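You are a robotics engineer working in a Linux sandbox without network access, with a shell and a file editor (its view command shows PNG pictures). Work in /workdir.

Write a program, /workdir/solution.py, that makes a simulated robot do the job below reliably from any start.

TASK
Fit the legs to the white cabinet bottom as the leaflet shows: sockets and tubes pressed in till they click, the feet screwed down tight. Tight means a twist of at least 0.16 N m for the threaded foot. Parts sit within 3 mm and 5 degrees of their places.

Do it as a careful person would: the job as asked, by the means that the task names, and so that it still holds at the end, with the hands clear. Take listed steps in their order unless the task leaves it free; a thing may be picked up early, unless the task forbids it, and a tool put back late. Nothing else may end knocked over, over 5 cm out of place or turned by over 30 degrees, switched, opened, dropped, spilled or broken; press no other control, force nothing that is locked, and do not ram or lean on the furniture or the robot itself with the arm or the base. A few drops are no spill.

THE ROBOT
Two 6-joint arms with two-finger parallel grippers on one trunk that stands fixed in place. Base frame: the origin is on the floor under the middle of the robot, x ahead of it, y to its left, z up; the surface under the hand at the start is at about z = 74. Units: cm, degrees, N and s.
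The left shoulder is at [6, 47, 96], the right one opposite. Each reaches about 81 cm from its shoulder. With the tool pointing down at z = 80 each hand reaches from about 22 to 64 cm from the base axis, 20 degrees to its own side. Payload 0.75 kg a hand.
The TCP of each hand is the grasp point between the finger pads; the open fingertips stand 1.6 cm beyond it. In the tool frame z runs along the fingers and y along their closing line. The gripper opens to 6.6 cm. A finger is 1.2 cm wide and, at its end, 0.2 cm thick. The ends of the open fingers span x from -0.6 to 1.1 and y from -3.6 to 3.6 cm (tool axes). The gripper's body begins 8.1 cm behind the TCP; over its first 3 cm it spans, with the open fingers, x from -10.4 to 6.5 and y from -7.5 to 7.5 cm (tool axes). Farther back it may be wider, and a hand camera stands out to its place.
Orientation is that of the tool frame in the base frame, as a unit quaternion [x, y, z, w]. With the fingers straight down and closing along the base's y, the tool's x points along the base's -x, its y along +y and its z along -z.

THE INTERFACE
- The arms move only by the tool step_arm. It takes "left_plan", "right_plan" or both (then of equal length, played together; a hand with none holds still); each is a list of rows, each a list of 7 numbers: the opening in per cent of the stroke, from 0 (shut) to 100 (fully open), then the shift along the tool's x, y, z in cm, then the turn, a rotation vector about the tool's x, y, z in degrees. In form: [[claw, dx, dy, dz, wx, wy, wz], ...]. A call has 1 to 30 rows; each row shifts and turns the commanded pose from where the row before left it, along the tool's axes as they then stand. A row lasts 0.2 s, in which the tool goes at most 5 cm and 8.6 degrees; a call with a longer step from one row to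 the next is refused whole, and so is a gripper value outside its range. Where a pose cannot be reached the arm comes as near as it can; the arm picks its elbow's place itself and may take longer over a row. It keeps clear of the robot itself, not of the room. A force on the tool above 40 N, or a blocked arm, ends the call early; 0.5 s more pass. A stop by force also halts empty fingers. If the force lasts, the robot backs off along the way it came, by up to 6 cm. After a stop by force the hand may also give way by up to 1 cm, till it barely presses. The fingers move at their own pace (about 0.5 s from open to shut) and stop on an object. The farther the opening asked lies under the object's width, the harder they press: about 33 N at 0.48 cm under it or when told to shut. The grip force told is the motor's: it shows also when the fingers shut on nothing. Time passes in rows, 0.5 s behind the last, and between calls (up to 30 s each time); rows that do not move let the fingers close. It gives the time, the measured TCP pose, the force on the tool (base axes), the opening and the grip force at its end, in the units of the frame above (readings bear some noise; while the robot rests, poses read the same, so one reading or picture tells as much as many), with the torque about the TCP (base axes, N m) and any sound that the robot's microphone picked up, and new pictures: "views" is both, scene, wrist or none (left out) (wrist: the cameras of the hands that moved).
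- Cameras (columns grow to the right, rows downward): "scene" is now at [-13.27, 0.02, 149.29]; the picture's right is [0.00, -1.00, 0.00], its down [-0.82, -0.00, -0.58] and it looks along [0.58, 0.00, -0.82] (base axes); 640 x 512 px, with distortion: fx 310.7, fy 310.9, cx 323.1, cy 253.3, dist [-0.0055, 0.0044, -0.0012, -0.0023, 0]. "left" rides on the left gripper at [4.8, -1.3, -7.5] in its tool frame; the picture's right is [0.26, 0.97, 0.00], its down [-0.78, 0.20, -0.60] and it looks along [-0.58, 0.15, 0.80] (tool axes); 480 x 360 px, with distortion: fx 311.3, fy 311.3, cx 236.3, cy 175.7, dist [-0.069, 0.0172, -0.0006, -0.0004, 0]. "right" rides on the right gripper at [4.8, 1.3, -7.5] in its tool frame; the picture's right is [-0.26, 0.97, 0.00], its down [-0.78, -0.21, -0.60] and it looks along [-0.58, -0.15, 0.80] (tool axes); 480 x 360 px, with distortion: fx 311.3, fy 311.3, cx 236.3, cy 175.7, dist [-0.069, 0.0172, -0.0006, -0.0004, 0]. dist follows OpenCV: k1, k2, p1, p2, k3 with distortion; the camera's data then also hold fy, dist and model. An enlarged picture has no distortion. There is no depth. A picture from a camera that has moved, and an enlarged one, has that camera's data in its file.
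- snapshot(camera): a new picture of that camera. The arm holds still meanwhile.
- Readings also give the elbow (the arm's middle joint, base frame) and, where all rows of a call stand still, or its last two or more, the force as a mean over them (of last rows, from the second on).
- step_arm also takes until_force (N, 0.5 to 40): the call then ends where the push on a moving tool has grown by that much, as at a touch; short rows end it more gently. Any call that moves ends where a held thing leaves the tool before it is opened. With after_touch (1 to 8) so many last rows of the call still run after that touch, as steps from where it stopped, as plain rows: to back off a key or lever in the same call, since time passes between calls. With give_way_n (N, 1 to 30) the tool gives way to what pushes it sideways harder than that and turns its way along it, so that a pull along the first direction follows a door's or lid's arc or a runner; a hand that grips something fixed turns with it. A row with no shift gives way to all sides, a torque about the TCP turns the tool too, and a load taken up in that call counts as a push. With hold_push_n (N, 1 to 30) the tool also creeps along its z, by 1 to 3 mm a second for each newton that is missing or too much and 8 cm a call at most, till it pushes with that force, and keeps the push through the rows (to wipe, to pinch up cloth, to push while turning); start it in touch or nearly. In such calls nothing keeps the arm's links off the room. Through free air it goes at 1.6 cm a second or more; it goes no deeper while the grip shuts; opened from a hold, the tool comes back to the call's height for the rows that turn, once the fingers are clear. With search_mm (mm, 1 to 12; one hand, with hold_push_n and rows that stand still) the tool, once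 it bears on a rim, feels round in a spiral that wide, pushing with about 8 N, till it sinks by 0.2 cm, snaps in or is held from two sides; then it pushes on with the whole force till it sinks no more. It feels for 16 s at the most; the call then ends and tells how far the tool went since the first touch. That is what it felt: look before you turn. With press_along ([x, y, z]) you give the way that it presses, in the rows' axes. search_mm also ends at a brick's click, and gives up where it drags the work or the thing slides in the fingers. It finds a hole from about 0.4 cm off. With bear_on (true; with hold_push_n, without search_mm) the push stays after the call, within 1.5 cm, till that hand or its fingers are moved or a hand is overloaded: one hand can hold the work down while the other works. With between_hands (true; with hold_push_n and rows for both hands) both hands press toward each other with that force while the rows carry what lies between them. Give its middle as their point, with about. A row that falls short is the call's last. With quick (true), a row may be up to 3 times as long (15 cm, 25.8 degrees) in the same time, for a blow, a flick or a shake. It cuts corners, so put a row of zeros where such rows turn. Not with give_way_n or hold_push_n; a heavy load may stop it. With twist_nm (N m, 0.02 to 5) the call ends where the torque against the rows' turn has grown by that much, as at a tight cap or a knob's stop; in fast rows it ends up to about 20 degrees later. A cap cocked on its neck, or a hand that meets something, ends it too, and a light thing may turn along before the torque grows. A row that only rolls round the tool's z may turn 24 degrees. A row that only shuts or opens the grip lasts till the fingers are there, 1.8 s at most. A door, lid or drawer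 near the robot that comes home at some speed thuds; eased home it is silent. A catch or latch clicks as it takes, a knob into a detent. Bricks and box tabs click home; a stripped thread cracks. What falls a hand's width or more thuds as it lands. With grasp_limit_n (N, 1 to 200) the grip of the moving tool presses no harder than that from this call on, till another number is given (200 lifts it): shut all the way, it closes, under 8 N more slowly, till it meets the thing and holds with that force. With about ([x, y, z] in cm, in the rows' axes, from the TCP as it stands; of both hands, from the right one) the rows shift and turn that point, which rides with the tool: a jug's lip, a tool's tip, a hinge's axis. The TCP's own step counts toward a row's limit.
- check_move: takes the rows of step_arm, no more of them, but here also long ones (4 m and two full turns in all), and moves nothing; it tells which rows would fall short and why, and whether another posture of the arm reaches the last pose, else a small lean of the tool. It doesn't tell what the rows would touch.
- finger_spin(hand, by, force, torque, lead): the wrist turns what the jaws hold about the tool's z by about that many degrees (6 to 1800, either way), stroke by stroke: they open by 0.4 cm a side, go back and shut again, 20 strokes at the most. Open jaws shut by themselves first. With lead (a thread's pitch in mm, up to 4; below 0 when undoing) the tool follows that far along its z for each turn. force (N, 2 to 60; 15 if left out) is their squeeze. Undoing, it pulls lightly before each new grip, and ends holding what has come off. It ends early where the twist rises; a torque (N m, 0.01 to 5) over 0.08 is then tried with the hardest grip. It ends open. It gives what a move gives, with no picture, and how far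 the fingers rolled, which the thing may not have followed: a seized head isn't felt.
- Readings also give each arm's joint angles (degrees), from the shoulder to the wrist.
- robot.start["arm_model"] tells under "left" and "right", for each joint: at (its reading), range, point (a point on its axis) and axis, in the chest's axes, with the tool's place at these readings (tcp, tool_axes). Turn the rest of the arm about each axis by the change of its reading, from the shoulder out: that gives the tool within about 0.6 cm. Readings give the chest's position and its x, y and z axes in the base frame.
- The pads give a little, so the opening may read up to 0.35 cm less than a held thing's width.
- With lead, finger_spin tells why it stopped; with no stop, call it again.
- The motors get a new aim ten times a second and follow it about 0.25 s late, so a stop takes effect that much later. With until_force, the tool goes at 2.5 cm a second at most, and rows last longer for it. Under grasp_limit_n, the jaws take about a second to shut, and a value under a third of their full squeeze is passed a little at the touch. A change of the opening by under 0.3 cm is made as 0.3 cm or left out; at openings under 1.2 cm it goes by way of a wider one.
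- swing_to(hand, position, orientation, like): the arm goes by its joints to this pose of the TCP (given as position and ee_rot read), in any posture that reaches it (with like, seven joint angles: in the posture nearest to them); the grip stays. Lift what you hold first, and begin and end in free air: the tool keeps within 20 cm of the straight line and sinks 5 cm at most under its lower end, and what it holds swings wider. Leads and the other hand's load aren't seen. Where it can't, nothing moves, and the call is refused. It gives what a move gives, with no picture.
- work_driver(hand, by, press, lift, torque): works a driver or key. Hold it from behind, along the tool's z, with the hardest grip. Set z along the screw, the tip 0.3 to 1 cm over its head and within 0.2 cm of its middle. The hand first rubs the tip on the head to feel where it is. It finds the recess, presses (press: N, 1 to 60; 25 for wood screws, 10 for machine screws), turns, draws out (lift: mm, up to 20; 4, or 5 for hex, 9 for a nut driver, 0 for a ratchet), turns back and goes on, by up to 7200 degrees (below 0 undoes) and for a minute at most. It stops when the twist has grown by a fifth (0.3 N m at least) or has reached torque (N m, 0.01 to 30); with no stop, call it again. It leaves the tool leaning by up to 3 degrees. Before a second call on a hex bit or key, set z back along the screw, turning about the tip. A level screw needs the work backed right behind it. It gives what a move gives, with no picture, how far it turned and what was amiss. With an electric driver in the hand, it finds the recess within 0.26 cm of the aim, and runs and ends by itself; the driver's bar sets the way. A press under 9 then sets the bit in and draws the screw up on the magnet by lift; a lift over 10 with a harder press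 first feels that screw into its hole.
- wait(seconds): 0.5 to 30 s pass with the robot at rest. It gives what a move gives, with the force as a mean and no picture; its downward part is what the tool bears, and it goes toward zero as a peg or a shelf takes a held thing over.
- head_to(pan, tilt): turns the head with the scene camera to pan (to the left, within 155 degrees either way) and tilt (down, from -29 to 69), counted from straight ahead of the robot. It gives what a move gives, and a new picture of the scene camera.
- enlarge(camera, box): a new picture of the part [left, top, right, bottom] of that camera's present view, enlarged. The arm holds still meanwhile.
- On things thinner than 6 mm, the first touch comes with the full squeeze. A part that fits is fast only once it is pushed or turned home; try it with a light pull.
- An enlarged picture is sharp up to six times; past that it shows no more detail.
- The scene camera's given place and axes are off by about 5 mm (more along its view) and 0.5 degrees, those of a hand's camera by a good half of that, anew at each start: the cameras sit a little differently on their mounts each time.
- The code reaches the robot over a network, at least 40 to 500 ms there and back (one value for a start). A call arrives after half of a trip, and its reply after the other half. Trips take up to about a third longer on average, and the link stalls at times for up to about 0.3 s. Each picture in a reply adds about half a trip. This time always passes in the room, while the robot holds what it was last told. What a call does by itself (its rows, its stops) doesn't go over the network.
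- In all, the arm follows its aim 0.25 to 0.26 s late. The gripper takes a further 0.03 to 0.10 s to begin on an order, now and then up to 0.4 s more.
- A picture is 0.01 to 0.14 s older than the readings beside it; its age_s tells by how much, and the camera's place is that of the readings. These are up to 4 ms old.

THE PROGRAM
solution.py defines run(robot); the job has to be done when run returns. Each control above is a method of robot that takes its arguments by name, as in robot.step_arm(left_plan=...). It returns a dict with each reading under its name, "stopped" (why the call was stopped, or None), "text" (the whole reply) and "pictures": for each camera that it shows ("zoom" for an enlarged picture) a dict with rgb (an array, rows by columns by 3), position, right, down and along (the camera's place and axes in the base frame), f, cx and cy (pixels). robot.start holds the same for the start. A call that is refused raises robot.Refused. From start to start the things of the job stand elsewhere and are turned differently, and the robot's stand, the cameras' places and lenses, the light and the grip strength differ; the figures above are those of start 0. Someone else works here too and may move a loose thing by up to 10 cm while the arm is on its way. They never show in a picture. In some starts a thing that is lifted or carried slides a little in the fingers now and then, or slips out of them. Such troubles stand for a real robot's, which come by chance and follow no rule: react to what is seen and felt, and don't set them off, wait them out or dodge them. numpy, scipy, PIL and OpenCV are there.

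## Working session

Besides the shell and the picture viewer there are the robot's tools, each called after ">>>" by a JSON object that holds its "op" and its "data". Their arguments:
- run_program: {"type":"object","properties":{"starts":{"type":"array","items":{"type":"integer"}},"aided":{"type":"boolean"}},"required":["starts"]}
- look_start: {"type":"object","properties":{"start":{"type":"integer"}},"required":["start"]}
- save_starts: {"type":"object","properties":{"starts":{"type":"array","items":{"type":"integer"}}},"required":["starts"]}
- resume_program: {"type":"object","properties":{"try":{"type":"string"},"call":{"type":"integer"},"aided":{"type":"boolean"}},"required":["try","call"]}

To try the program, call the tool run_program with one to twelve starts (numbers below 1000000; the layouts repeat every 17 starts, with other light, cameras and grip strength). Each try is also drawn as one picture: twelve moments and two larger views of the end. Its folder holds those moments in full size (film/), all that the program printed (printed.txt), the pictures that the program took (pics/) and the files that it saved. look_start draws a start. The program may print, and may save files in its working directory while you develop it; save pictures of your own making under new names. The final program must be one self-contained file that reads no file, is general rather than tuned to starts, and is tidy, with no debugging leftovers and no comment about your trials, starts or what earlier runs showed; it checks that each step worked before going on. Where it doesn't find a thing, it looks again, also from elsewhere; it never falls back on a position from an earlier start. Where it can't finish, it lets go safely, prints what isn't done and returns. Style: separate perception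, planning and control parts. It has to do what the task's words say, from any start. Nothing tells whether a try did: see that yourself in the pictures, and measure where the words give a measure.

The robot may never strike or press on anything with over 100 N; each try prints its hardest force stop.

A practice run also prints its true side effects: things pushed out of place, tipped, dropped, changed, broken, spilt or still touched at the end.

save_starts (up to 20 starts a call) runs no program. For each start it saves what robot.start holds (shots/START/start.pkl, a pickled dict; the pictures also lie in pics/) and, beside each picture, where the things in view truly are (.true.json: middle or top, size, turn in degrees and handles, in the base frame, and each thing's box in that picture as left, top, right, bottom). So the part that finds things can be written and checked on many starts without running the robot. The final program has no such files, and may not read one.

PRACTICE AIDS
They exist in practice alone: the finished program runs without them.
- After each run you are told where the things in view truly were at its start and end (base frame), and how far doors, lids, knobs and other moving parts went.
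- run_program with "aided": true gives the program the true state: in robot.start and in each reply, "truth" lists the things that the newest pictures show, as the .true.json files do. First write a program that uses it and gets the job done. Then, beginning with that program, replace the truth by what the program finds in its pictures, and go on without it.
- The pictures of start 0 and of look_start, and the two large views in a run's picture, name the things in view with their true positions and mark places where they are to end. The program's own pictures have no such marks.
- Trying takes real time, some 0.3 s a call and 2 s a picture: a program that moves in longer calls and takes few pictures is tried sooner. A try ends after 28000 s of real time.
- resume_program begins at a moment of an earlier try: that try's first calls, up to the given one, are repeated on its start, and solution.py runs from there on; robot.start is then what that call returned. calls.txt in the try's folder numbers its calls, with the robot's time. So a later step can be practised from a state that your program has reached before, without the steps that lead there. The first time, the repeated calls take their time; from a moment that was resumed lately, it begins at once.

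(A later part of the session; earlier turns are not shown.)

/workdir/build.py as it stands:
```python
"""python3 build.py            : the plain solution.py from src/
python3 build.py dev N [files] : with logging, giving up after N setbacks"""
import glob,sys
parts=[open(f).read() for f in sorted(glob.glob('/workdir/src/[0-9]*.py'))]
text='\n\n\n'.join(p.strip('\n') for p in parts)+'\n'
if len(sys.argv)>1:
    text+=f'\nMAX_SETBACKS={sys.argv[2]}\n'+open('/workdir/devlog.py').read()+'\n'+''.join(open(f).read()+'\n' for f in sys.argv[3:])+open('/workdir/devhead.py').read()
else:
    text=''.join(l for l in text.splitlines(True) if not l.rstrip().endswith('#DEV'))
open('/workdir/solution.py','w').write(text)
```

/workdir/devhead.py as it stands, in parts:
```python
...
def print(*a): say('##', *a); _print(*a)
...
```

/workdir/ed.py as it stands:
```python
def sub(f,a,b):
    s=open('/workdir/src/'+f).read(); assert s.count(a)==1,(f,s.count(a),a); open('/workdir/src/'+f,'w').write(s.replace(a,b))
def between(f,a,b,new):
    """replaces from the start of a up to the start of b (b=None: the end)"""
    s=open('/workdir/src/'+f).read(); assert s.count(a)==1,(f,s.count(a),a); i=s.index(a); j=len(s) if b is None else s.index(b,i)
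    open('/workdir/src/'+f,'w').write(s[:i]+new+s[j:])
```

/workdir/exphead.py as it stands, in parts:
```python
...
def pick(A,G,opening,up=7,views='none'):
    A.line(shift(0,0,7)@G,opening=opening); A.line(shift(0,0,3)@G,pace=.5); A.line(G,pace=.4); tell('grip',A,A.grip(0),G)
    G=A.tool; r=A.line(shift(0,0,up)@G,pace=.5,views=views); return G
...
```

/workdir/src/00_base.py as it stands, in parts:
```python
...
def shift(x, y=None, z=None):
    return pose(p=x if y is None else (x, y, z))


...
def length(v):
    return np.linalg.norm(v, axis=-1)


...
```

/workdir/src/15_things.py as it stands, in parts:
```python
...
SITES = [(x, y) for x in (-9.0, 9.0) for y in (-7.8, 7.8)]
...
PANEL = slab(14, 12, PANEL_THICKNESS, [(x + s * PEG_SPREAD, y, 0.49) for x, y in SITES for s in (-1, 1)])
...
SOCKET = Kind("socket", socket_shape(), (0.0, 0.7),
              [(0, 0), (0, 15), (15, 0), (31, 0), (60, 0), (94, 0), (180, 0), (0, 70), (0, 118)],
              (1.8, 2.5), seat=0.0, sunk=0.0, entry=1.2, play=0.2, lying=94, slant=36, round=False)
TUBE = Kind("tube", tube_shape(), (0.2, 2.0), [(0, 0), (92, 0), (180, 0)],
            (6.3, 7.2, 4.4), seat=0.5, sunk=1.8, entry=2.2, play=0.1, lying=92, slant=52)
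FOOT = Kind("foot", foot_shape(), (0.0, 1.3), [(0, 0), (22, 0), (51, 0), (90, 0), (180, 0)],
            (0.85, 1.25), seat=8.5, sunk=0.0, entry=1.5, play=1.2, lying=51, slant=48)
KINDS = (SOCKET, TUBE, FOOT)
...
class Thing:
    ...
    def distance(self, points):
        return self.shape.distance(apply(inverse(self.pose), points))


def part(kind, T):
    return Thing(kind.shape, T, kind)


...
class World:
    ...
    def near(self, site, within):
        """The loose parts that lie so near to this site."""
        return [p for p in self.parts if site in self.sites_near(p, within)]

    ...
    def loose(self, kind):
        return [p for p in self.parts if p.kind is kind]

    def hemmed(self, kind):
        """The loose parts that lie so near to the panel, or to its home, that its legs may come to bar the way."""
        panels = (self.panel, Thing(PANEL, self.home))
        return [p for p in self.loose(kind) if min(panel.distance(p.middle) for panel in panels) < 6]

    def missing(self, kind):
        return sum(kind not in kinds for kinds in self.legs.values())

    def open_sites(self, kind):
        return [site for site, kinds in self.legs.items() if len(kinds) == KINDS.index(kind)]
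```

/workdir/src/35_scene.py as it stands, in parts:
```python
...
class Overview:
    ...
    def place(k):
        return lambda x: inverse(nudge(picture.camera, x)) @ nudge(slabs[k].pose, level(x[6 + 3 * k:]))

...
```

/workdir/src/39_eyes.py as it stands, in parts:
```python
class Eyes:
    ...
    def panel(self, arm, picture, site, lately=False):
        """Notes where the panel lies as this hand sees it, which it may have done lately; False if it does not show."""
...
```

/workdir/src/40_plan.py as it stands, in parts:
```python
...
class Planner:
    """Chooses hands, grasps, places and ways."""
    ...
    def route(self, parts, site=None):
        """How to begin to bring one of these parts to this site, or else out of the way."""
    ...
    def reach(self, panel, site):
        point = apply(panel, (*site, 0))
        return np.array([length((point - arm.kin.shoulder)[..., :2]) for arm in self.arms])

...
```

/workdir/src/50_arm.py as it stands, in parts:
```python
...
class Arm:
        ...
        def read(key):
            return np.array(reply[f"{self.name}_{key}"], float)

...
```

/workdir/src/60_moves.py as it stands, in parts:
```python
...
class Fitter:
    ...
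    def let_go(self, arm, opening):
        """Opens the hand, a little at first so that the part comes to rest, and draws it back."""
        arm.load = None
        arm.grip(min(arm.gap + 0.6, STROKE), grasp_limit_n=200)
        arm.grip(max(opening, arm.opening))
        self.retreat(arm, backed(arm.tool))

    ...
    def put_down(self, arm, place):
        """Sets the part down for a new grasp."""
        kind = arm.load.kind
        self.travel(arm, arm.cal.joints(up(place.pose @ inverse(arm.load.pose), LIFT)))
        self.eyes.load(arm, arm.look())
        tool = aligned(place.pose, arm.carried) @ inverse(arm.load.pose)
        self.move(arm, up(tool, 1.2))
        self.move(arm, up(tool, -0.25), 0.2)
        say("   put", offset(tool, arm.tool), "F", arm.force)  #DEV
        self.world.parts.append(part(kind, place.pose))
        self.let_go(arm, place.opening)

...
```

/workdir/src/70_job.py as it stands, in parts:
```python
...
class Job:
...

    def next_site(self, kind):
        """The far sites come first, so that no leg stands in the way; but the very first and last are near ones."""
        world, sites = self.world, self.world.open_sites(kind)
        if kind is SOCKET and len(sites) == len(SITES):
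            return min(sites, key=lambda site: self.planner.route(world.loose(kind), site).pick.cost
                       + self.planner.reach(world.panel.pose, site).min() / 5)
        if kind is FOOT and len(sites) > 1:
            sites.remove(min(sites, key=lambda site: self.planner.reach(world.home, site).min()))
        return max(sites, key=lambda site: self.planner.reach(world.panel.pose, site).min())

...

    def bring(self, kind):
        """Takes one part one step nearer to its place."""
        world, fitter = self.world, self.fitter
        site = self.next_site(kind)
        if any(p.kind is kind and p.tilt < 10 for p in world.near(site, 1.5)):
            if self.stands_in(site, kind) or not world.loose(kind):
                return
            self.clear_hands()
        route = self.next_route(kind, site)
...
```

```bash
cd /workdir && cat src/15_things* src/50_arm* && cat t2.py
```

```text
# ======================================================================================
# The things of the job (cm)
# ======================================================================================

TABLE = 74.0
PANEL_THICKNESS, BOARD_THICKNESS = 1.8, 2.7
SITES = [(x, y) for x in (-9.0, 9.0) for y in (-7.8, 7.8)]
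PEG_SPREAD = 2.6

PANEL = slab(14, 12, PANEL_THICKNESS, [(x + s * PEG_SPREAD, y, 0.49) for x, y in SITES for s in (-1, 1)])
BOARD = slab(10, 13, BOARD_THICKNESS, [])


def socket_shape():
    lines = outline(3.32, 2.12, 0.5)
    lines += [((-3.32, y, z), (3.32, y, z)) for y in (-2.3, 2.3) for z in (0.18, 0.32)]
    lines += [((x, -2.12, z), (x, 2.12, z)) for x in (-3.5, 3.5) for z in (0.18, 0.32)]
    lines += [((s * 2.1, y, 1.5), (s * 3.32, y, 0.5)) for s in (-1, 1) for y in (-0.1, 0.1)]
    plate = Block([(s * x, t * y, z) for s in (-1, 1) for t in (-1, 1)
                   for x, y, z in ((3.32, 2.12, 0), (3.5, 2.3, 0.18), (3.5, 2.3, 0.32), (3.32, 2.12, 0.5))])
    ribs = [Block([(s * x, y, z) for y in (-0.1, 0.1) for x, z in ((2.0, 0.5), (2.0, 1.55), (3.32, 0.5))])
            for s in (-1, 1)]
    pegs = [Round(0.45, -1.2, 0, at=(s * PEG_SPREAD, 0)) for s in (-1, 1)]
    return Shape([Round(2.1, 0.5, 2.7, 1.87, 0.5), plate] + ribs + pegs, lines,
                 [(0, 0, 2.7, 2.1), (0, 0, 2.7, 1.87), (0, 0, 0.5, 2.1)],
                 [(0, 0, 2.1, 0.5, 2.7)] + [(s * PEG_SPREAD, 0, 0.45, -1.1, 0) for s in (-1, 1)])


def tube_shape():
    rings = ((8, 1.71), (8, 1.45), (5.78, 1.42), (2.71, 1.9), (2.5, 1.9), (0.2, 1.71), (0, 1.46))
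    return Shape([Round(1.71, 0.2, 8, 1.45, 5.75), Round(1.46, 0, 0.2), Round(1.9, 2.5, 2.71)], [],
                 [(0, 0, z, r) for z, r in rings],
                 [(0, 0, 1.71, 0.2, 2.5), (0, 0, 1.71, 2.71, 8)])


def foot_shape():
    rings = ((1.5, 2.37), (1.35, 2.5), (0.14, 2.5), (0, 2.36), (0, 1.36), (-1.5, 1.18))
    return Shape([Round(2.5, 0.14, 1.35), Round(2.36, 0, 1.5), Round(1.36, -1.3, 0), Round(1.18, -1.5, 0)], [],
                 [(0, 0, z, r) for z, r in rings], [(0, 0, 2.5, 0.14, 1.35), (0, 0, 1.36, -1.3, 0)])


@dataclass(eq=False)
class Kind:
    """A kind of part. Its z is its axis, pointing up when it is fitted; its first solid is where it is held."""
    name: str
    shape: Shape
    tones: tuple        # its least and greatest brightness, as against the table's
    rests: list         # the ways it can lie, as turns about its x and its y
    holds: tuple        # heights on its axis at which it can be pinched
    seat: float         # its height over the panel when fitted
    sunk: float         # how deep its origin stands in its hole in a board
    entry: float        # its height over its seat as it begins to go in
    play: float         # its height over its seat when it lies in its place but is not yet fast
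    lying: float        # its tilt when it lies on its side
    slant: float        # the most that the hand may lean while putting it in
    round: bool = True

    @property
    def width(self):
        return 2 * self.shape.solids[0].radius

    @cached_property
    def middle(self):
        return (self.shape.corners.min(0) + self.shape.corners.max(0)) / 2

    @cached_property
    def inner(self):
        """Points spread through the part."""
        corners = self.shape.corners
        points = np.random.default_rng(0).uniform(corners.min(0), corners.max(0), (600, 3))
        return points[self.shape.distance(points) < 0][:70]

    @cached_property
    def attitudes(self):
        """Its ways of lying, at every heading."""
        found = []
        for about_x, about_y in self.rests:
            span = 360 if about_x % 180 or about_y else 15 if self.round else 180
            found += [turn("z", yaw) @ turn("x", about_x) @ turn("y", about_y) for yaw in range(0, span, 15)]
        return found

    def at(self, middle, attitude):
        return Thing(self.shape, shift(middle) @ pose(attitude[:3, :3]) @ shift(-self.middle), self)


SOCKET = Kind("socket", socket_shape(), (0.0, 0.7),
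              [(0, 0), (0, 15), (15, 0), (31, 0), (60, 0), (94, 0), (180, 0), (0, 70), (0, 118)],
              (1.8, 2.5), seat=0.0, sunk=0.0, entry=1.2, play=0.2, lying=94, slant=36, round=False)
TUBE = Kind("tube", tube_shape(), (0.2, 2.0), [(0, 0), (92, 0), (180, 0)],
            (6.3, 7.2, 4.4), seat=0.5, sunk=1.8, entry=2.2, play=0.1, lying=92, slant=52)
FOOT = Kind("foot", foot_shape(), (0.0, 1.3), [(0, 0), (22, 0), (51, 0), (90, 0), (180, 0)],
            (0.85, 1.25), seat=8.5, sunk=0.0, entry=1.5, play=1.2, lying=51, slant=48)
KINDS = (SOCKET, TUBE, FOOT)


@dataclass(eq=False)
class Thing:
    shape: Shape
    pose: np.ndarray
    kind: Kind = None

    @property
    def middle(self):
        return apply(self.pose, self.kind.middle) if self.kind else self.pose[:3, 3]

    @cached_property
    def corners(self):
        return apply(self.pose, self.shape.corners)

    @property
    def tilt(self):
        return angle(self.pose[:3, 2], UP)

    def moved(self, d):
        """The thing nudged about its middle."""
        about = shift(self.middle)
        return Thing(self.shape, nudge(about, d) @ inverse(about) @ self.pose, self.kind)

    def flipped(self):
        """The part the other way up, with its body where it was."""
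        body = self.shape.solids[0]
        return part(self.kind, self.pose @ shift(0, 0, body.low + body.high) @ turn("x", 180))

    def covers(self, point, margin=0.0):
        """Whether the point lies over this slab."""
        return np.all(np.abs(apply(inverse(self.pose), point)[..., :2]) < self.shape.corners.max(0)[:2] + margin, -1)

    def distance(self, points):
        return self.shape.distance(apply(inverse(self.pose), points))


def part(kind, T):
    return Thing(kind.shape, T, kind)


@dataclass
class Table:
    edges: list

    def inside(self, points):
        """How far these points lie inside the table's edges."""
        return np.min([limit - points @ normal for normal, limit in self.edges], axis=0)


@dataclass
class World:
    """What is known of the table. `legs` holds, for each site on the panel, the parts that are fast there."""
    table: Table
    leaflet: list
    panel: Thing
    boards: list
    home: np.ndarray                    # where the panel belongs
    bench: np.ndarray                   # where it was slid to for the work
    parts: list = field(default_factory=list)
    legs: dict = field(default_factory=lambda: {site: [] for site in SITES})
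    pending: tuple = None               # the site whose next part lies in its place but is not yet fast
    handled: tuple = (0.0, 0.0)         # the site at which the panel was last worked on

    def panel_seen(self, panel):
        """Takes the panel's new pose. Where someone else has moved it, that is where it belongs."""
        spot = (*self.handled, 0)
        if length(apply(panel.pose, spot) - apply(self.panel.pose, spot)) > 2.5:
            self.home = nudge(self.home, level(offset(self.panel.pose, panel.pose)[[0, 1, 5]]))
        self.panel = panel

    @property
    def slabs(self):
        return [self.panel] + self.boards

    def seat(self, site, kind):
        return self.panel.pose @ shift(*site, kind.seat)

    def in_site(self, thing, site):
        """Whether the part stands in this site, fast or not."""
        miss = (inverse(self.seat(site, thing.kind)) @ thing.pose)[:3, 3]
        return length(miss[:2]) < 0.5 and miss[2] < thing.kind.play + 0.7 and thing.tilt < 8

    def sites_near(self, thing, within):
        return [site for site in SITES if length((thing.middle - apply(self.panel.pose, (*site, 0)))[:2]) < within]

    def near(self, site, within):
        """The loose parts that lie so near to this site."""
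        return [p for p in self.parts if site in self.sites_near(p, within)]

    def next_kind(self, site):
        return KINDS[len(self.legs[site])]

    def fitted(self):
        return [part(kind, self.seat(site, kind)) for site, kinds in self.legs.items() for kind in kinds]

    def placed(self):
        """The pending part, if there is one, as high and as low as it may stand."""
        kinds = [self.next_kind(self.pending)] if self.pending else []
        return [part(k, self.seat(self.pending, k) @ shift(0, 0, z)) for k in kinds for z in (0, k.play)]

    def perched(self):
        """The loose parts that lie on a leg."""
        return [p for p in self.parts if p.corners[:, 2].min() > self.panel.middle[2] + 0.3
                and any(length((p.middle - leg.middle)[:2]) < 3.5 for leg in self.fitted())]

    def things(self, *but):
        return self.slabs + self.leaflet + self.fitted() + self.placed() + [p for p in self.parts if p not in but]

    def loose(self, kind):
        return [p for p in self.parts if p.kind is kind]

    def hemmed(self, kind):
        """The loose parts that lie so near to the panel, or to its home, that its legs may come to bar the way."""
        panels = (self.panel, Thing(PANEL, self.home))
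        return [p for p in self.loose(kind) if min(panel.distance(p.middle) for panel in panels) < 6]

    def missing(self, kind):
        return sum(kind not in kinds for kinds in self.legs.values())

    def open_sites(self, kind):
        return [site for site, kinds in self.legs.items() if len(kinds) == KINDS.index(kind)]
# ======================================================================================
# Control: one arm
# ======================================================================================

STIFFNESS = np.array([43, 265, 227, 10, 37, 10.4])      # of the joints, N m a radian


class Setback(Exception):
    """A step did not work, and the table has to be looked at again."""


def lag(q, way):
    """How far the motors' aim stands from joints that have come to rest moving that way (-1 to 1)."""
    a = np.radians(q)
    upper, fore = np.sin(a[1] + 0.196), np.sin(a[1] + a[2])
    hand = fore * np.cos(a[4]) + np.cos(a[1] + a[2]) * np.sin(a[4]) * np.cos(a[3])
    rising = np.array([0.16, -0.43 * upper, 0.11, 0.23, 0.23 - 0.22 * hand, 0.28])
    falling = np.array([-0.17, -0.27 - 1.54 * upper - 1.33 * fore - 0.29 * hand, -0.82, -0.18,
                        -0.25 - 0.13 * hand, -0.21])
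    return (rising + falling) / 2 + way * (rising - falling) / 2


class Arm:
    """One arm. `q` is what its joints read, `aim` is what its motors have been told, and `load` is the part
    that it holds, in the tool's frame."""

    def __init__(self, robot, name):
        self.robot, self.name = robot, name
        start = robot.start
        self.kin = Kinematics(start["arm_model"][name], np.array(start["chest position"]))
        self.opening, self.load = STROKE, None
        self.clicked = self.popped = False      # what has been heard
        self.adrift = True      # whether the aim is known only roughly
        self.note(start)
        self.cal = Calibration(self.kin, inverse(self.told) @ Picture.of(start["pictures"][name]).camera)
        self.aim = self.q + lag(self.q, 0)

    def note(self, reply):
        def read(key):
            return np.array(reply[f"{self.name}_{key}"], float)

        self.told = pose(Rotation.from_quat(read("ee_rot")).as_matrix(), read("position"))
        self.force, self.torque, self.gap = read("force"), read("wrist_torque"), float(read("finger_gap"))
        coarse = read("joint angles")[[0, 1, 3, 4, 5, 6]]
        slopes = self.kin.jacobian(coarse) * np.r_[[np.pi / 180] * 3, [1] * 3][:, None]
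        weights = 1 / np.r_[[0.01] * 3, [0.04] * 3]
        self.q = coarse + np.linalg.lstsq(np.vstack([slopes * weights[:, None], np.eye(6) / 0.03]),
                                          np.r_[offset(self.kin.tool(coarse), self.told) * weights, np.zeros(6)],
                                          rcond=None)[0]
        self.clicked |= any(word in str(reply.get("heard")) for word in ("snap", "click"))
        self.popped |= "pop" in str(reply.get("heard"))
        if reply.get("heard") or reply.get("stopped"): say("   !", reply.get("heard"), reply.get("stopped"))  #DEV
        return reply

    @property
    def tool(self):
        return self.cal.tool(self.q)

    @property
    def carried(self):
        return part(self.load.kind, self.tool @ self.load.pose)

    def grips(self, kind):
        return abs(self.gap - kind.width) < 0.6

    def send(self, aims, opening=None, **options):
        """Plays these aims, one a row; tells why the call was stopped, if it was."""
        self.opening = self.opening if opening is None else opening
        claw = float(np.clip(100 * self.opening / STROKE, 0, 100))
        aims = self.divided(aims)
        for k in range(0, len(aims), 30):
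            poses = self.kin.tool(np.vstack([self.aim, aims[k:k + 30]]))
            rows = [[claw, *step[:3, 3].tolist(), *rotvec_of(step).tolist()] for step in inverse(poses[:-1]) @ poses[1:]]
            self.reply = self.note(self.robot.step_arm(**{f"{self.name}_plan": rows}, **options))
            if self.reply["stopped"]:
                self.aim, self.adrift = self.q.copy(), True
                return self.reply["stopped"]
            if any(key.startswith(f"{self.name} hand out of reach") for key in self.reply):
                self.aim, self.adrift = self.q + lag(self.q, 0), True
                return "it cannot take that pose"
            self.aim = aims[k:k + 30][-1]
        return None

    def divided(self, aims):
        """The aims with more of them wherever a step is too long for one row."""
        aims = np.vstack([self.aim, aims])
        poses = self.kin.tool(aims)
        steps = inverse(poses[:-1]) @ poses[1:]
        parts = (np.maximum(length(steps[:, :3, 3]) / 4.5, length(rotvec_of(steps)) / 8.0)).astype(int) + 1
        return np.vstack([np.linspace(a, b, n + 1)[1:] for a, b, n in zip(aims, aims[1:], parts)])

    def look(self):
        self.send([self.aim], views="wrist")
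        picture = Picture.of(self.reply["pictures"][self.name])
        picture.camera = self.cal.camera(self.q)
        return picture

    def anchor(self):
        """In free air: gives the motors their aim outright, where a stop has left it uncertain."""
        aim = self.q + lag(self.q, 0)
        T = self.kin.tool(aim)
        self.note(self.robot.swing_to(hand=self.name, position=T[:3, 3].tolist(),
                                      orientation=Rotation.from_matrix(T[:3, :3]).as_quat().tolist(),
                                      like=np.insert(aim, 2, 0).tolist()))
        self.aim, self.adrift = aim, False

    def follow(self, path, opening=None, pace=1.0, **options):
        """Goes through these joint postures, leading each joint by what its friction needs."""
        path = np.vstack([self.q, path])
        poses = self.kin.tool(path)
        steps = inverse(poses[:-1]) @ poses[1:]
        cost = np.max([length(steps[:, :3, 3]) / 2.5, length(rotvec_of(steps)) / 6.0,
                       np.abs(np.diff(path, axis=0)).max(1) / 10.0], axis=0) / pace
        along = np.r_[0, np.cumsum(cost + 1e-6)]
        marks = np.linspace(0, along[-1], int(along[-1]) + 2)
        path = np.array([np.interp(marks, along, joint) for joint in path.T]).T
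        middle = lag(self.q, 0)
        way = ((self.aim - self.q - middle) / (lag(self.q, 1) - middle)).clip(-1, 1)
        aims = []
        for before, q in zip(path, path[1:]):
            way = (way + (q - before) / 0.15).clip(-1, 1)
            if not aims:
                taut = self.q + lag(self.q, way)
                aims += list(np.linspace(self.aim, taut, int(np.abs(taut - self.aim).max() / 1.3) + 1)[1:])
            aims.append(q + lag(q, way))
        return self.send(aims, opening, **options)

    def line(self, T, **options):
        """Moves the tool straight to this pose, or as far toward it as the arm goes."""
        d = offset(self.tool, T)
        n = int(max(length(d[:3]) / 0.5, length(d[3:]) / 4)) + 1
        path = [self.q]
        for k in range(1, n + 1):
            q = self.cal.joints(nudge(self.tool, d * k / n))
            if not (np.abs(q - path[-1]).max() < 20 and np.all((q > self.kin.low) & (q < self.kin.high))):
                break
            path.append(q)
        return self.follow(path[1:] or path, **options)

    def grip(self, opening, **options):
        return self.send([self.aim] * 3, opening, **options)

    def lead(self, point, push, twist=0.0):
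        """How far beyond the joints the aim must lie for the tool to push down at this point and twist clockwise."""
        slopes = self.kin.jacobian(self.q + self.cal.x[:6], apply(inverse(self.cal.foot()), point))
        return -np.degrees((slopes[2] * push / 100 + slopes[5] * twist) / STIFFNESS)

    def slack(self, motion):
        """The aim at which the arm, where it stands, is just about to begin this motion of the tool."""
        way = (self.cal.joints(nudge(self.tool, np.array(motion, float))) - self.q) / 0.15
        return self.q + lag(self.q, np.nan_to_num(way).clip(-1, 1))
from dev import *
for d in [RUNS[int(a)] for a in sys.argv[1:]]:
    W,arms=offline(d); PL=Planner(W,arms); t0=time.time(); out=[]
    J=Job.__new__(Job); J.world,J.planner=W,PL
    W.parts=[p for k in KINDS for p in W.loose(k)[:4]]
    for kind in KINDS:
        for n in range(4):
            s=''
            if kind is FOOT and n==3:
                k,site=min(J.handles(),key=lambda h:PL.top_hold(*h).cost); pk=PL.top_hold(k,site); pk.arm.q=pk.arm.cal.joints(pk.tool)
                W.panel=Thing(PANEL,PL.home_place(pk.arm)); s+=f"home{offset(W.home,W.panel.pose)[[0,1,5]].round()}"
            for hop in range(6):
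                site=J.next_site(kind); R=J.next_route(kind,site); pk=R.pick; cands=W.loose(kind)
                if not np.isfinite(pk.cost):
                    s+='FAIL'+str([(c.middle.round(1).tolist(),int(c.tilt)) for c in cands])+str(PL.reach(W.panel.pose,site).round()); W.legs[site].append(kind); W.parts.remove(cands[0]); break
                pk.arm.q=pk.arm.cal.joints(pk.tool)
                if pk.roll.any(): s+=f'R{length(pk.roll):.1f}'+('!' if PL.straddle(pk.arm,pk.thing) is None else '')
                W.parts.remove(pk.thing)
                pl=PL.best_place(pk.arm,kind,inverse(pk.grasp),R.targets); T=pl.pose
                s+=f"{pk.arm.name[0]}{pk.cost:.0f}"+('n' if pk.opening<openings(kind)[0] else '')
                if pl.target.site:
                    W.legs[site].append(kind)
                    if kind is SOCKET and n==0:
                        P0=W.panel.pose; pk.arm.q=pk.arm.cal.joints(T@pk.grasp); t1=time.time(); W.panel=Thing(PANEL,PL.working_place(pk.arm)); s+=f" drag{offset(P0,W.panel.pose)[[0,1,5]].round()} {[int(PL.reach(W.panel.pose,s).min()) for s in SITES]} {time.time()-t1:.0f}s"
                    if kind is FOOT:
                        a,sw=PL.strokes(W.seat(site,FOOT)); s+=f"[{5*len(sw)},{lean(sw[0]):.0f}]"
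                    break
                W.parts.append(part(kind,T)); s+='L' if W.parts[-1].tilt>5 else 'U'
            else: s+='LOOP'; W.legs[site].append(kind); W.parts.remove(cands[0])
            out.append(s)
    print(int(d[-2:])%17,round(time.time()-t0),' '.join(out),flush=True)
```

```bash
cd /workdir && cat ed.py && cat > /tmp/e1.py <<'EOF'
from ed import *
between('70_job','    def next_site(self, kind):','    def bring(self, kind):','''    def last_site(self):
        """The site that gets its foot when the panel is back home: the nearest one."""
        return min(self.world.open_sites(FOOT), key=lambda site: self.planner.reach(self.world.home, site).min())

    def next_site(self, kind):
        """The far sites come first, so that no leg stands in the way; but the very first and last are near ones."""
        world, sites = self.world, self.world.open_sites(kind)
        if kind is SOCKET and len(sites) == len(SITES):
            return min(sites, key=lambda site: self.planner.route(world.loose(kind), site).pick.cost
                       + self.planner.reach(world.panel.pose, site).min() / 5)
        if kind is FOOT and len(sites) > 1:
            sites.remove(self.last_site())
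        return max(sites, key=lambda site: self.planner.reach(world.panel.pose, site).min())

    def urgent(self, kind):
        """The loose parts that would be harder to get at later: tubes that legs may come to hem in, and
        all feet but the one that is easiest to bring with the panel at home."""
        world = self.world
        if kind is TUBE:
            return [p for p in world.loose(kind) if world.panel.distance(p.middle) < 6]
        if kind is FOOT and world.missing(kind) > 1:
            later = Planner(replace(world, panel=Thing(PANEL, world.home)), self.arms)
            last = later.route(world.loose(kind), self.last_site()).pick.thing
            return [p for p in world.loose(kind) if p is not last]
        return []

    def next_route(self, kind, site):
        """What lies on the site comes first, then what was set down for a new grasp, then what is urgent."""
        world, planner = self.world, self.planner
        in_the_way = world.near(site, 5.5)[:1]
        if in_the_way:
            return planner.route(in_the_way, site if in_the_way[0].kind is kind else None)
        staged = [p for p in world.loose(kind) if world.staged and length(p.middle - world.staged.middle) < 2]
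        for parts in (staged, self.urgent(kind)):
            if parts and (route := planner.route(parts, site)).pick.cost < 45:
                return route
        return planner.route(world.loose(kind), site)

''')
between('15_things','    def hemmed(self, kind):','    def missing(self, kind):','')
sub('15_things','''    handled: tuple = (0.0, 0.0)         # the site at which the panel was last worked on
''','''    handled: tuple = (0.0, 0.0)         # the site at which the panel was last worked on
    staged: Thing = None                # the part that was last set down for a new grasp
''')
sub('60_moves','''        self.world.parts.append(part(kind, place.pose))
        self.let_go(arm, place.opening)''','''        self.world.staged = part(kind, place.pose)
        self.world.parts.append(self.world.staged)
        self.let_go(arm, place.opening)''')
EOF
python3 /tmp/e1.py 2>&1 | tail -3; PYTHONPATH=/workdir python3 -c "print(open('/workdir/ed.py').read())" >/dev/null
```

```text
def sub(f,a,b):
    s=open('/workdir/src/'+f).read(); assert s.count(a)==1,(f,s.count(a),a); open('/workdir/src/'+f,'w').write(s.replace(a,b))
def between(f,a,b,new):
    """replaces from the start of a up to the start of b (b=None: the end)"""
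    s=open('/workdir/src/'+f).read(); assert s.count(a)==1,(f,s.count(a),a); i=s.index(a); j=len(s) if b is None else s.index(b,i)
    open('/workdir/src/'+f,'w').write(s[:i]+new+s[j:])
    s=open('/workdir/src/'+f).read(); assert s.count(a)==1,(f,s.count(a),a); i=s.index(a); j=len(s) if b is None else s.index(b,i)
      ~~~~^^^^^^^^^^^^^^^^^^^
FileNotFoundError: [Errno 2] No such file or directory: '/workdir/src/70_job'
```

```bash
cd /workdir && sed -i "s/'70_job'/'70_job.py'/; s/'15_things'/'15_things.py'/; s/'60_moves'/'60_moves.py'/" /tmp/e1.py && PYTHONPATH=/workdir python3 /tmp/e1.py && sed -i "s/W.parts.append(part(kind,T)); s+=/W.staged=part(kind,T); W.parts.append(W.staged); s+=/" t2.py && python3 build.py dev 10 && (timeout 560 python3 t2.py 17 18 19 20 21 22 23 24 25 > /tmp/t2a.txt 2>&1 & timeout 560 python3 t2.py 26 27 28 29 30 31 32 33 > /tmp/t2b.txt 2>&1; wait; cat /tmp/t2a.txt /tmp/t2b.txt)
```

```text
Traceback (most recent call last):
  File "/workdir/t2.py", line 13, in <module>
    site=J.next_site(kind); R=J.next_route(kind,site); pk=R.pick; cands=W.loose(kind)
                              ~~~~~~~~~~~~^^^^^^^^^^^
  File "/workdir/src/70_job.py", line 110, in next_route
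    for parts in (staged, self.urgent(kind)):
                          ~~~~~~~~~~~^^^^^^
  File "/workdir/src/70_job.py", line 98, in urgent
    later = Planner(replace(world, panel=Thing(PANEL, world.home)), self.arms)
                                                                    ^^^^^^^^^
AttributeError: 'Job' object has no attribute 'arms'
Traceback (most recent call last):
  File "/workdir/t2.py", line 13, in <module>
    site=J.next_site(kind); R=J.next_route(kind,site); pk=R.pick; cands=W.loose(kind)
                              ~~~~~~~~~~~~^^^^^^^^^^^
  File "/workdir/src/70_job.py", line 110, in next_route
    for parts in (staged, self.urgent(kind)):
                          ~~~~~~~~~~~^^^^^^
  File "/workdir/src/70_job.py", line 98, in urgent
    later = Planner(replace(world, panel=Thing(PANEL, world.home)), self.arms)
                                                                    ^^^^^^^^^
AttributeError: 'Job' object has no attribute 'arms'
```

```bash
cd /workdir && sed -i "s/J.world,J.planner=W,PL/J.world,J.planner,J.arms=W,PL,arms/" t2.py && (timeout 570 python3 t2.py 17 18 19 20 21 22 23 24 25 > /tmp/t2a.txt 2>&1 & timeout 570 python3 t2.py 26 27 28 29 30 31 32 33 > /tmp/t2b.txt 2>&1; wait; cat /tmp/t2a.txt /tmp/t2b.txt)
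```

```text
0 4 l0 drag[-10.   0.   0.] [56, 46, 57, 47] 0s l0 l7Ur0 l3 r25Ll12Ul0 r0 l0 l2 r8Ul1[310,0] r2[310,0] r4[310,0] home[-1.  0.  0.]r0[310,0]
1 9 l0 drag[-9.  0.  8.] [52, 39, 56, 49] 0s l0 l7Ur0 l8 R1.2l17nUl0 R0.8r22nUr0 r22Ll11Ul0 l26Lr14Ur0 r3[305,0] r2[310,0] r2[310,0] home[-1.  0.  0.]r0[310,0]
2 10 l0 drag[-10.   4.   0.] [60, 50, 49, 36] 0s l1 l0 l1 l0 r0 l24Ll12 r28nLl12Ul0 r6[115,8] r3[305,0] r10Ul2[310,0] home[-1.  0.  0.]r39Ll16Ul2[310,0]
3 6 l0 drag[-6.  0.  0.] [46, 43, 57, 54] 0s l6 l1 l8Ur0 r0 l0 R1.7l24nUl0 R1.2r28nLr13Ul0 r3[310,0] r8[310,0] r9[310,0] home[-1.  0.  0.]r2[310,0]
4 5 l0 drag[-9.  0.  0.] [52, 40, 57, 48] 0s l0 r2 l8 r18nUl0 R1.0r26nLr12Ur0 l11 R1.8l19nUr0 r3[305,0] r2[310,0] r2[310,0] home[-1.  0.  0.]r2[310,0]
5 6 l1 drag[-10.   0.   0.] [60, 49, 62, 50] 0s l2 l9Ur1 l9Ur0 R0.5r28nUl2 r1 l2 l16Ur0 r10Ul2[110,16] r2[140,16] r5[305,0] home[-1.  0.  0.]r0[310,0]
6 8 l2 drag[-6. -3.  8.] [66, 58, 53, 43] 0s l16Ur6 l14Ur1 l18Ur0 r4 l9Ur2 r24nLr12 R1.2l26nLr12 r7[55,25] r3[185,8] r2[300,0] home[-1.  0.  0.]r0[305,0]
7 6 r1 drag[-9. -2.  8.] [47, 34, 58, 48] 0s l1 l1 l7Ur0 R0.5l21nUl1 R1.0r23nUr0 l7Ur0 R1.0r18Ur0 r3[310,0] r5[305,0] r10[310,0] home[-1.  0.  0.]r1[310,0]
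8 5 l0 drag[-10.   0.   0.] [53, 44, 53, 44] 0s l7 l0 l1 l22Lr12Ur0 r4 r20nUr0 R1.5l21Ul0 r0[310,0] r8[300,0] r10[310,0] home[-1.  0.  0.]r3[310,0]
9 6 l0 drag[-10.   4.   0.] [49, 39, 57, 48] 0s l0 l7Ur0 l6 l0 r0 r23nLl11Ul0 R1.5l34Lr13 r2[310,0] r2[310,0] r5[310,0] home[-1.  0.  0.]r2[310,0]
10 10 l0 drag[-8. -2. -8.] [52, 46, 65, 57] 0s l8 l0 l1 r23Lr14 R1.2l27nLr13Ul0 l30nLr12Ur0 r42nLl12Ul0 r6n[80,25] r10Ul1[310,0] r7[310,0] home[-1.  0. -0.]r5[310,0]
11 6 l0 drag[-10.   0.   0.] [54, 44, 53, 43] 0s r3 l1 l2 l4 l0 R2.0r27Ll14Ul0 R1.5r29nLr14Ul0 r2[310,0] r9[300,0] r19Ur0[310,0] home[-1.  0.  0.]r3[310,0]
12 7 l1 drag[-9.  0.  0.] [50, 38, 62, 53] 0s l3 l7Ur0 l11Ur0 l26nLr12 l1 R2.0r15Ur0 r18Ur0 r5[100,16] r10[305,0] r12Lr3[310,0] home[-1.  0.  0.]r0[310,0]
13 3 l0 drag[-8. -2.  8.] [60, 52, 46, 36] 0s l1 l0 l1 l0 r0 r7Ul0 l16Ul0 r2[115,8] r2[305,0] r11Ul1[300,0] home[-1.  0.  0.]l3[310,0]
14 5 l0 drag[0. 0. 0.] [58, 46, 63, 52] 0s l3 l8Ur0 l8 l18nUl2 r18nUr0 r1 R1.5l28nLl13 r9[80,16] r1[310,0] r2[310,0] home[-1.  0.  0.]r0[310,0]
15 10 l1 drag[-10.   0.   0.] [51, 39, 62, 53] 0s l5 l8Ur0 r26Ur0 l36nLr13 r0 r24Lr12Ur0 R1.0l29Ll14 r2[85,16] r2[310,0] r3[310,0] home[-1.  0.  0.]r0[310,0]
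16 5 l0 drag[-13.   0.   0.] [53, 59, 40, 50] 0s l4 l5 l9Ul0 R1.2r26nLr12Ur0 l0 r0 R1.7l17Ul0 r1[135,8] r10Ul0[310,0] r2[310,0] home[-1.  0.  0.]r9[310,0]
```

```bash
cd /workdir && sed 's/site=J.next_site(kind); R=J.next_route(kind,site); pk=R.pick; cands=W.loose(kind)/site=J.next_site(kind); R=J.next_route(kind,site); pk=R.pick; cands=W.loose(kind)\n                if kind is FOOT:\n                    L=Planner(replace(W,panel=Thing(PANEL,W.home)),arms); print(site,J.last_site(),apply(W.home,(*J.last_site(),0)).round(),[(c.middle.round().tolist(),round(L.route([c],J.last_site()).pick.cost),round(PL.route([c],site).pick.cost)) for c in cands],pk.thing.middle.round())/' t2.py > /tmp/t2x.py && PYTHONPATH=/workdir python3 /tmp/t2x.py 19; cat ov.py | head -20; ls runs 2>/dev/null | head; ls
```

```text
from dev import *
ims=[]
for a in sys.argv[1:]:
    if ':' in a: R=Run(a); continue
    n=int(a); k=max(i for i in range(n+1) if R.L[i][0]=='enlarge')
    O=Overview([load(list(R.L[i][2]['pictures'].values())[0]['file']) for i in (k-2,k-1,k)])
    ims.append(O.picture.rgb.clip(0,255).astype(np.uint8)[50:600,100:1300])
cv2.imwrite('v/a.png',np.vstack(ims)[...,::-1])
002_start1
003_start0
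004_start15
004_start3
004_start6
005_start0
006_start0
007_start0
007_start14
007_start17
V.pkl
an1.py
an10.py
an11.py
an2.py
an3.py
an4.py
an5.py
an6.py
an7.py
an8.py
an9.py
body_hf.pkl
build.py
cal1.pkl
cal1.py
cal2.py
cals.pkl
dev.py
devhead.py
devlog.py
dims.py
dims2.py
ed.py
exp
exphead.py
fm.py
fr1.py
jumps.py
kin.py
lay.py
lay2.py
mont.py
o1.txt
o2.txt
old
ov.py
pics
runs
shots
show.py
solution.py
src
st1.py
st2.py
start0
t.py
t2.py
t3.py
t4.py
tr.py
tt.py
vTraceback (most recent call last):
  File "/tmp/t2x.py", line 1, in <module>
    from dev import *
  File "/workdir/dev.py", line 2, in <module>
    for _f in sorted(glob.glob('/workdir/src/[0-9]*.py')): exec(compile(open(_f).read(),_f,'exec'))
                                                           ~~~~^^^^^^^^^^^^^^^^^^^^^^^^^^^^^^^^^^^^
  File "/workdir/src/00_base.py", line 6, in <module>
    import cv2
ModuleNotFoundError: No module named 'cv2'
```

```bash
cd /workdir && cp /tmp/t2x.py t2x.py && python3 t2x.py 19; ls runs | tail -30 | tr '\n' ' '; python3 ov.py 22:19 30
```

```text
(-9.0, -7.8) (9.0, 7.8) [44. 19. 76.] [([43.0, -26.0, 77.0], 19, 8), ([61.0, -9.0, 76.0], 18, 10), ([60.0, -34.0, 76.0], 16, 6), ([53.0, -34.0, 76.0], 16, 6)] [ 53. -34.  76.]
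(-9.0, 7.8) (9.0, 7.8) [44. 19. 76.] [([43.0, -26.0, 77.0], 19, 3), ([61.0, -9.0, 76.0], 18, 10), ([60.0, -34.0, 76.0], 17, 1)] [ 43. -26.  77.]
(9.0, -7.8) (9.0, 7.8) [44. 19. 76.] [([61.0, -9.0, 76.0], 22, 15), ([60.0, -34.0, 76.0], 23, 10)] [ 60. -34.  76.]
(9.0, -7.8) (9.0, 7.8) [44. 19. 76.] [([61.0, -9.0, 76.0], 22, 19), ([40.0, -6.0, 76.0], 8, 2)] [40. -6. 76.]
(9.0, 7.8) (9.0, 7.8) [44. 19. 76.] [([61.0, -9.0, 76.0], 22, 39)] [61. -9. 76.]
(9.0, 7.8) (9.0, 7.8) [44. 19. 76.] [([50.0, 4.0, 78.0], 17, 16)] [50.  4. 78.]
(9.0, 7.8) (9.0, 7.8) [44. 19. 76.] [([50.0, 4.0, 77.0], 2, 2)] [50.  4. 77.]
2 21 l0 drag[-10.   4.   0.] [60, 50, 49, 36] 0s l1 l0 l1 l0 r0 l24Ll12 r28nLl12Ul0 r6[115,8] r3[305,0] r10Ul2[310,0] home[-1.  0.  0.]r39Ll16Ul2[310,0]
019_start43 019_start44 019_start45 019_start46 019_start47 019_start48 019_start49 019_start50 020_start0 020_start1 020_start3 020_start6 021_start0 021_start3 022_start17 022_start18 022_start19 022_start20 023_start23 023_start27 023_start31 023_start32 024_start21 024_start22 024_start24 024_start25 024_start26 024_start28 024_start29 024_start30 Traceback (most recent call last):
  File "/workdir/ov.py", line 6, in <module>
    O=Overview([load(list(R.L[i][2]['pictures'].values())[0]['file']) for i in (k-2,k-1,k)])
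                     ~~~~~~~~~~~~~~~~~~~~~~~~~~~~~~~~~~~~^^^
IndexError: list index out of range
```

```bash
cd /workdir && cat > e1.py <<'EOF'
from ed import *
sub('70_job.py','''            later = Planner(replace(world, panel=Thing(PANEL, world.home)), self.arms)
            last = later.route(world.loose(kind), self.last_site()).pick.thing
''','''            legs = {site: KINDS[:2] if site == self.last_site() else KINDS for site in SITES}
            later = Planner(replace(world, panel=Thing(PANEL, world.home), legs=legs), self.arms)
            last = later.route(world.loose(kind), self.last_site()).pick.thing
''')
EOF
python3 e1.py; python3 t2x.py 19; python3 t2.py 30 33 29 
```

```text
(-9.0, -7.8) (9.0, 7.8) [44. 19. 76.] [([43.0, -26.0, 77.0], 19, 8), ([61.0, -9.0, 76.0], 18, 10), ([60.0, -34.0, 76.0], 16, 6), ([53.0, -34.0, 76.0], 16, 6)] [ 60. -34.  76.]
(-9.0, 7.8) (9.0, 7.8) [44. 19. 76.] [([43.0, -26.0, 77.0], 19, 3), ([61.0, -9.0, 76.0], 18, 10), ([53.0, -34.0, 76.0], 17, 1)] [ 53. -34.  76.]
(9.0, -7.8) (9.0, 7.8) [44. 19. 76.] [([43.0, -26.0, 77.0], 24, 11), ([61.0, -9.0, 76.0], 22, 15)] [ 43. -26.  77.]
(9.0, -7.8) (9.0, 7.8) [44. 19. 76.] [([61.0, -9.0, 76.0], 22, 19), ([40.0, -6.0, 76.0], 8, 2)] [40. -6. 76.]
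(9.0, 7.8) (9.0, 7.8) [44. 19. 76.] [([61.0, -9.0, 76.0], 22, 39)] [61. -9. 76.]
(9.0, 7.8) (9.0, 7.8) [44. 19. 76.] [([50.0, 4.0, 78.0], 17, 16)] [50.  4. 78.]
(9.0, 7.8) (9.0, 7.8) [44. 19. 76.] [([50.0, 4.0, 77.0], 2, 2)] [50.  4. 77.]
2 23 l0 drag[-10.   4.   0.] [60, 50, 49, 36] 0s l1 l0 l1 l0 r0 l24Ll12 r28nLl12Ul0 r6[115,8] r1[305,0] r11Ul2[310,0] home[-1.  0.  0.]r39Ll16Ul2[310,0]
13 3 l0 drag[-8. -2.  8.] [60, 52, 46, 36] 0s l1 l0 l1 l0 r0 r7Ul0 l16Ul0 r2[115,8] r2[305,0] r11Ul1[300,0] home[-1.  0.  0.]l3[310,0]
16 4 l0 drag[-13.   0.   0.] [53, 59, 40, 50] 0s l4 l5 l9Ul0 R1.2r26nLr12Ur0 l0 r0 R1.7l17Ul0 r1[135,8] r10Ul0[310,0] r2[310,0] home[-1.  0.  0.]r9[310,0]
12 7 l1 drag[-9.  0.  0.] [50, 38, 62, 53] 0s l3 l7Ur0 l11Ur0 l26nLr12 l1 R2.0r15Ur0 r18Ur0 r5[100,16] r10[305,0] r12Lr3[310,0] home[-1.  0.  0.]r0[310,0]
```

```bash
cd /workdir && cat > e1.py <<'EOF'
from ed import *
sub('70_job.py','''Thing(PANEL, world.home), legs=legs), self.arms)''','''Thing(PANEL, shift(-1, 0, 0) @ world.home), legs=legs), self.arms)''')
EOF
python3 e1.py; (python3 t2.py 19 30 33 29 17 18 20 21 22 > /tmp/t2a.txt & python3 t2.py 23 24 25 26 27 28 31 32 > /tmp/t2b.txt; wait; cat /tmp/t2a.txt /tmp/t2b.txt); python3 build.py dev 10
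```

```text
2 14 l0 drag[-10.   4.   0.] [60, 50, 49, 36] 0s l1 l0 l1 l0 r0 l24Ll12 r28nLl12Ul0 r6[115,8] r1[305,0] r11Ul2[310,0] home[-1.  0.  0.]r39Ll16Ul2[310,0]
13 3 l0 drag[-8. -2.  8.] [60, 52, 46, 36] 0s l1 l0 l1 l0 r0 r7Ul0 l16Ul0 r2[115,8] r2[305,0] r11Ul1[300,0] home[-1.  0.  0.]l3[310,0]
16 4 l0 drag[-13.   0.   0.] [53, 59, 40, 50] 0s l4 l5 l9Ul0 R1.2r26nLr12Ur0 l0 r0 R1.7l17Ul0 r1[135,8] r10Ul0[310,0] r2[310,0] home[-1.  0.  0.]r9[310,0]
12 7 l1 drag[-9.  0.  0.] [50, 38, 62, 53] 0s l3 l7Ur0 l11Ur0 l26nLr12 l1 R2.0r15Ur0 r18Ur0 r5[100,16] r10[305,0] r12Lr3[310,0] home[-1.  0.  0.]r0[310,0]
0 4 l0 drag[-10.   0.   0.] [56, 46, 57, 47] 0s l0 l7Ur0 l3 r25Ll12Ul0 r0 l0 l2 r8Ul1[310,0] r2[310,0] r4[310,0] home[-1.  0.  0.]r0[310,0]
1 9 l0 drag[-9.  0.  8.] [52, 39, 56, 49] 0s l0 l7Ur0 l8 R1.2l17nUl0 R0.8r22nUr0 r22Ll11Ul0 l26Lr14Ur0 r3[305,0] r2[310,0] r2[310,0] home[-1.  0.  0.]r0[310,0]
3 6 l0 drag[-6.  0.  0.] [46, 43, 57, 54] 0s l6 l1 l8Ur0 r0 l0 R1.7l24nUl0 R1.2r28nLr13Ul0 r3[310,0] r8[310,0] r9[310,0] home[-1.  0.  0.]r2[310,0]
4 4 l0 drag[-9.  0.  0.] [52, 40, 57, 48] 0s l0 r2 l8 r18nUl0 R1.0r26nLr12Ur0 l11 R1.8l19nUr0 r3[305,0] r2[310,0] r9[310,0] home[-1.  0.  0.]r2[310,0]
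5 5 l1 drag[-10.   0.   0.] [60, 49, 62, 50] 0s l2 l9Ur1 l9Ur0 R0.5r28nUl2 r1 l2 l16Ur0 r10Ul2[110,16] r2[140,16] r5[305,0] home[-1.  0.  0.]r0[310,0]
6 7 l2 drag[-6. -3.  8.] [66, 58, 53, 43] 0s l16Ur6 l14Ur1 l18Ur0 r4 l9Ur2 r24nLr12 R1.2l26nLr12 r7[55,25] r3[185,8] r2[300,0] home[-1.  0.  0.]r0[305,0]
7 6 r1 drag[-9. -2.  8.] [47, 34, 58, 48] 0s l1 l1 l7Ur0 R0.5l21nUl1 R1.0r23nUr0 l7Ur0 R1.0r18Ur0 r3[310,0] r5[305,0] r10[310,0] home[-1.  0.  0.]r1[310,0]
8 5 l0 drag[-10.   0.   0.] [53, 44, 53, 44] 0s l7 l0 l1 l22Lr12Ur0 r4 r20nUr0 R1.5l21Ul0 r0[310,0] r8[300,0] r10[310,0] home[-1.  0.  0.]r3[310,0]
9 6 l0 drag[-10.   4.   0.] [49, 39, 57, 48] 0s l0 l7Ur0 l6 l0 r0 r23nLl11Ul0 R1.5l34Lr13 r2[310,0] r2[310,0] r5[310,0] home[-1.  0.  0.]r2[310,0]
10 11 l0 drag[-8. -2. -8.] [52, 46, 65, 57] 0s l8 l0 l1 r23Lr14 R1.2l27nLr13Ul0 l30nLr12Ur0 r42nLl12Ul0 r6n[80,25] r10Ul1[310,0] r7[310,0] home[-1.  0. -0.]r5[310,0]
11 6 l0 drag[-10.   0.   0.] [54, 44, 53, 43] 0s r3 l1 l2 l4 l0 R2.0r27Ll14Ul0 R1.5r29nLr14Ul0 r2[310,0] r9[300,0] r19Ur0[310,0] home[-1.  0.  0.]r3[310,0]
14 4 l0 drag[0. 0. 0.] [58, 46, 63, 52] 0s l3 l8Ur0 l8 l18nUl2 r18nUr0 r1 R1.5l28nLl13 r9[80,16] r1[310,0] r2[310,0] home[-1.  0.  0.]r0[310,0]
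15 9 l1 drag[-10.   0.   0.] [51, 39, 62, 53] 0s l5 l8Ur0 r26Ur0 l36nLr13 r0 r24Lr12Ur0 R1.0l29Ll14 r2[85,16] r2[310,0] r3[310,0] home[-1.  0.  0.]r0[310,0]
```

```bash
cd /workdir && sed -i 's/panel=Thing(PANEL,W.home))/panel=Thing(PANEL,shift(-1,0,0)@W.home),legs={s_:KINDS[:2] if s_==J.last_site() else KINDS for s_ in SITES})/' t2x.py && python3 t2x.py 19 | head -5; cat > /tmp/x.py <<'EOF'
EOF
ls shots | tr '\n' ' '; ls shots/19 shots/19/pics 2>/dev/null | head -20
```

```text
(-9.0, -7.8) (9.0, 7.8) [44. 19. 76.] [([43.0, -26.0, 77.0], 52, 8), ([61.0, -9.0, 76.0], 39, 10), ([60.0, -34.0, 76.0], 44, 6), ([53.0, -34.0, 76.0], 45, 6)] [ 60. -34.  76.]
(-9.0, 7.8) (9.0, 7.8) [44. 19. 76.] [([43.0, -26.0, 77.0], 52, 3), ([61.0, -9.0, 76.0], 39, 10), ([53.0, -34.0, 76.0], 43, 1)] [ 53. -34.  76.]
(9.0, -7.8) (9.0, 7.8) [44. 19. 76.] [([43.0, -26.0, 77.0], 51, 11), ([61.0, -9.0, 76.0], 39, 15)] [ 43. -26.  77.]
(9.0, -7.8) (9.0, 7.8) [44. 19. 76.] [([61.0, -9.0, 76.0], 39, 19), ([40.0, -6.0, 76.0], 12, 2)] [40. -6. 76.]
(9.0, 7.8) (9.0, 7.8) [44. 19. 76.] [([61.0, -9.0, 76.0], 39, 39)] [61. -9. 76.]
0 1 10 11 12 13 14 15 16 2 3 4 5 6 7 8 9 
```

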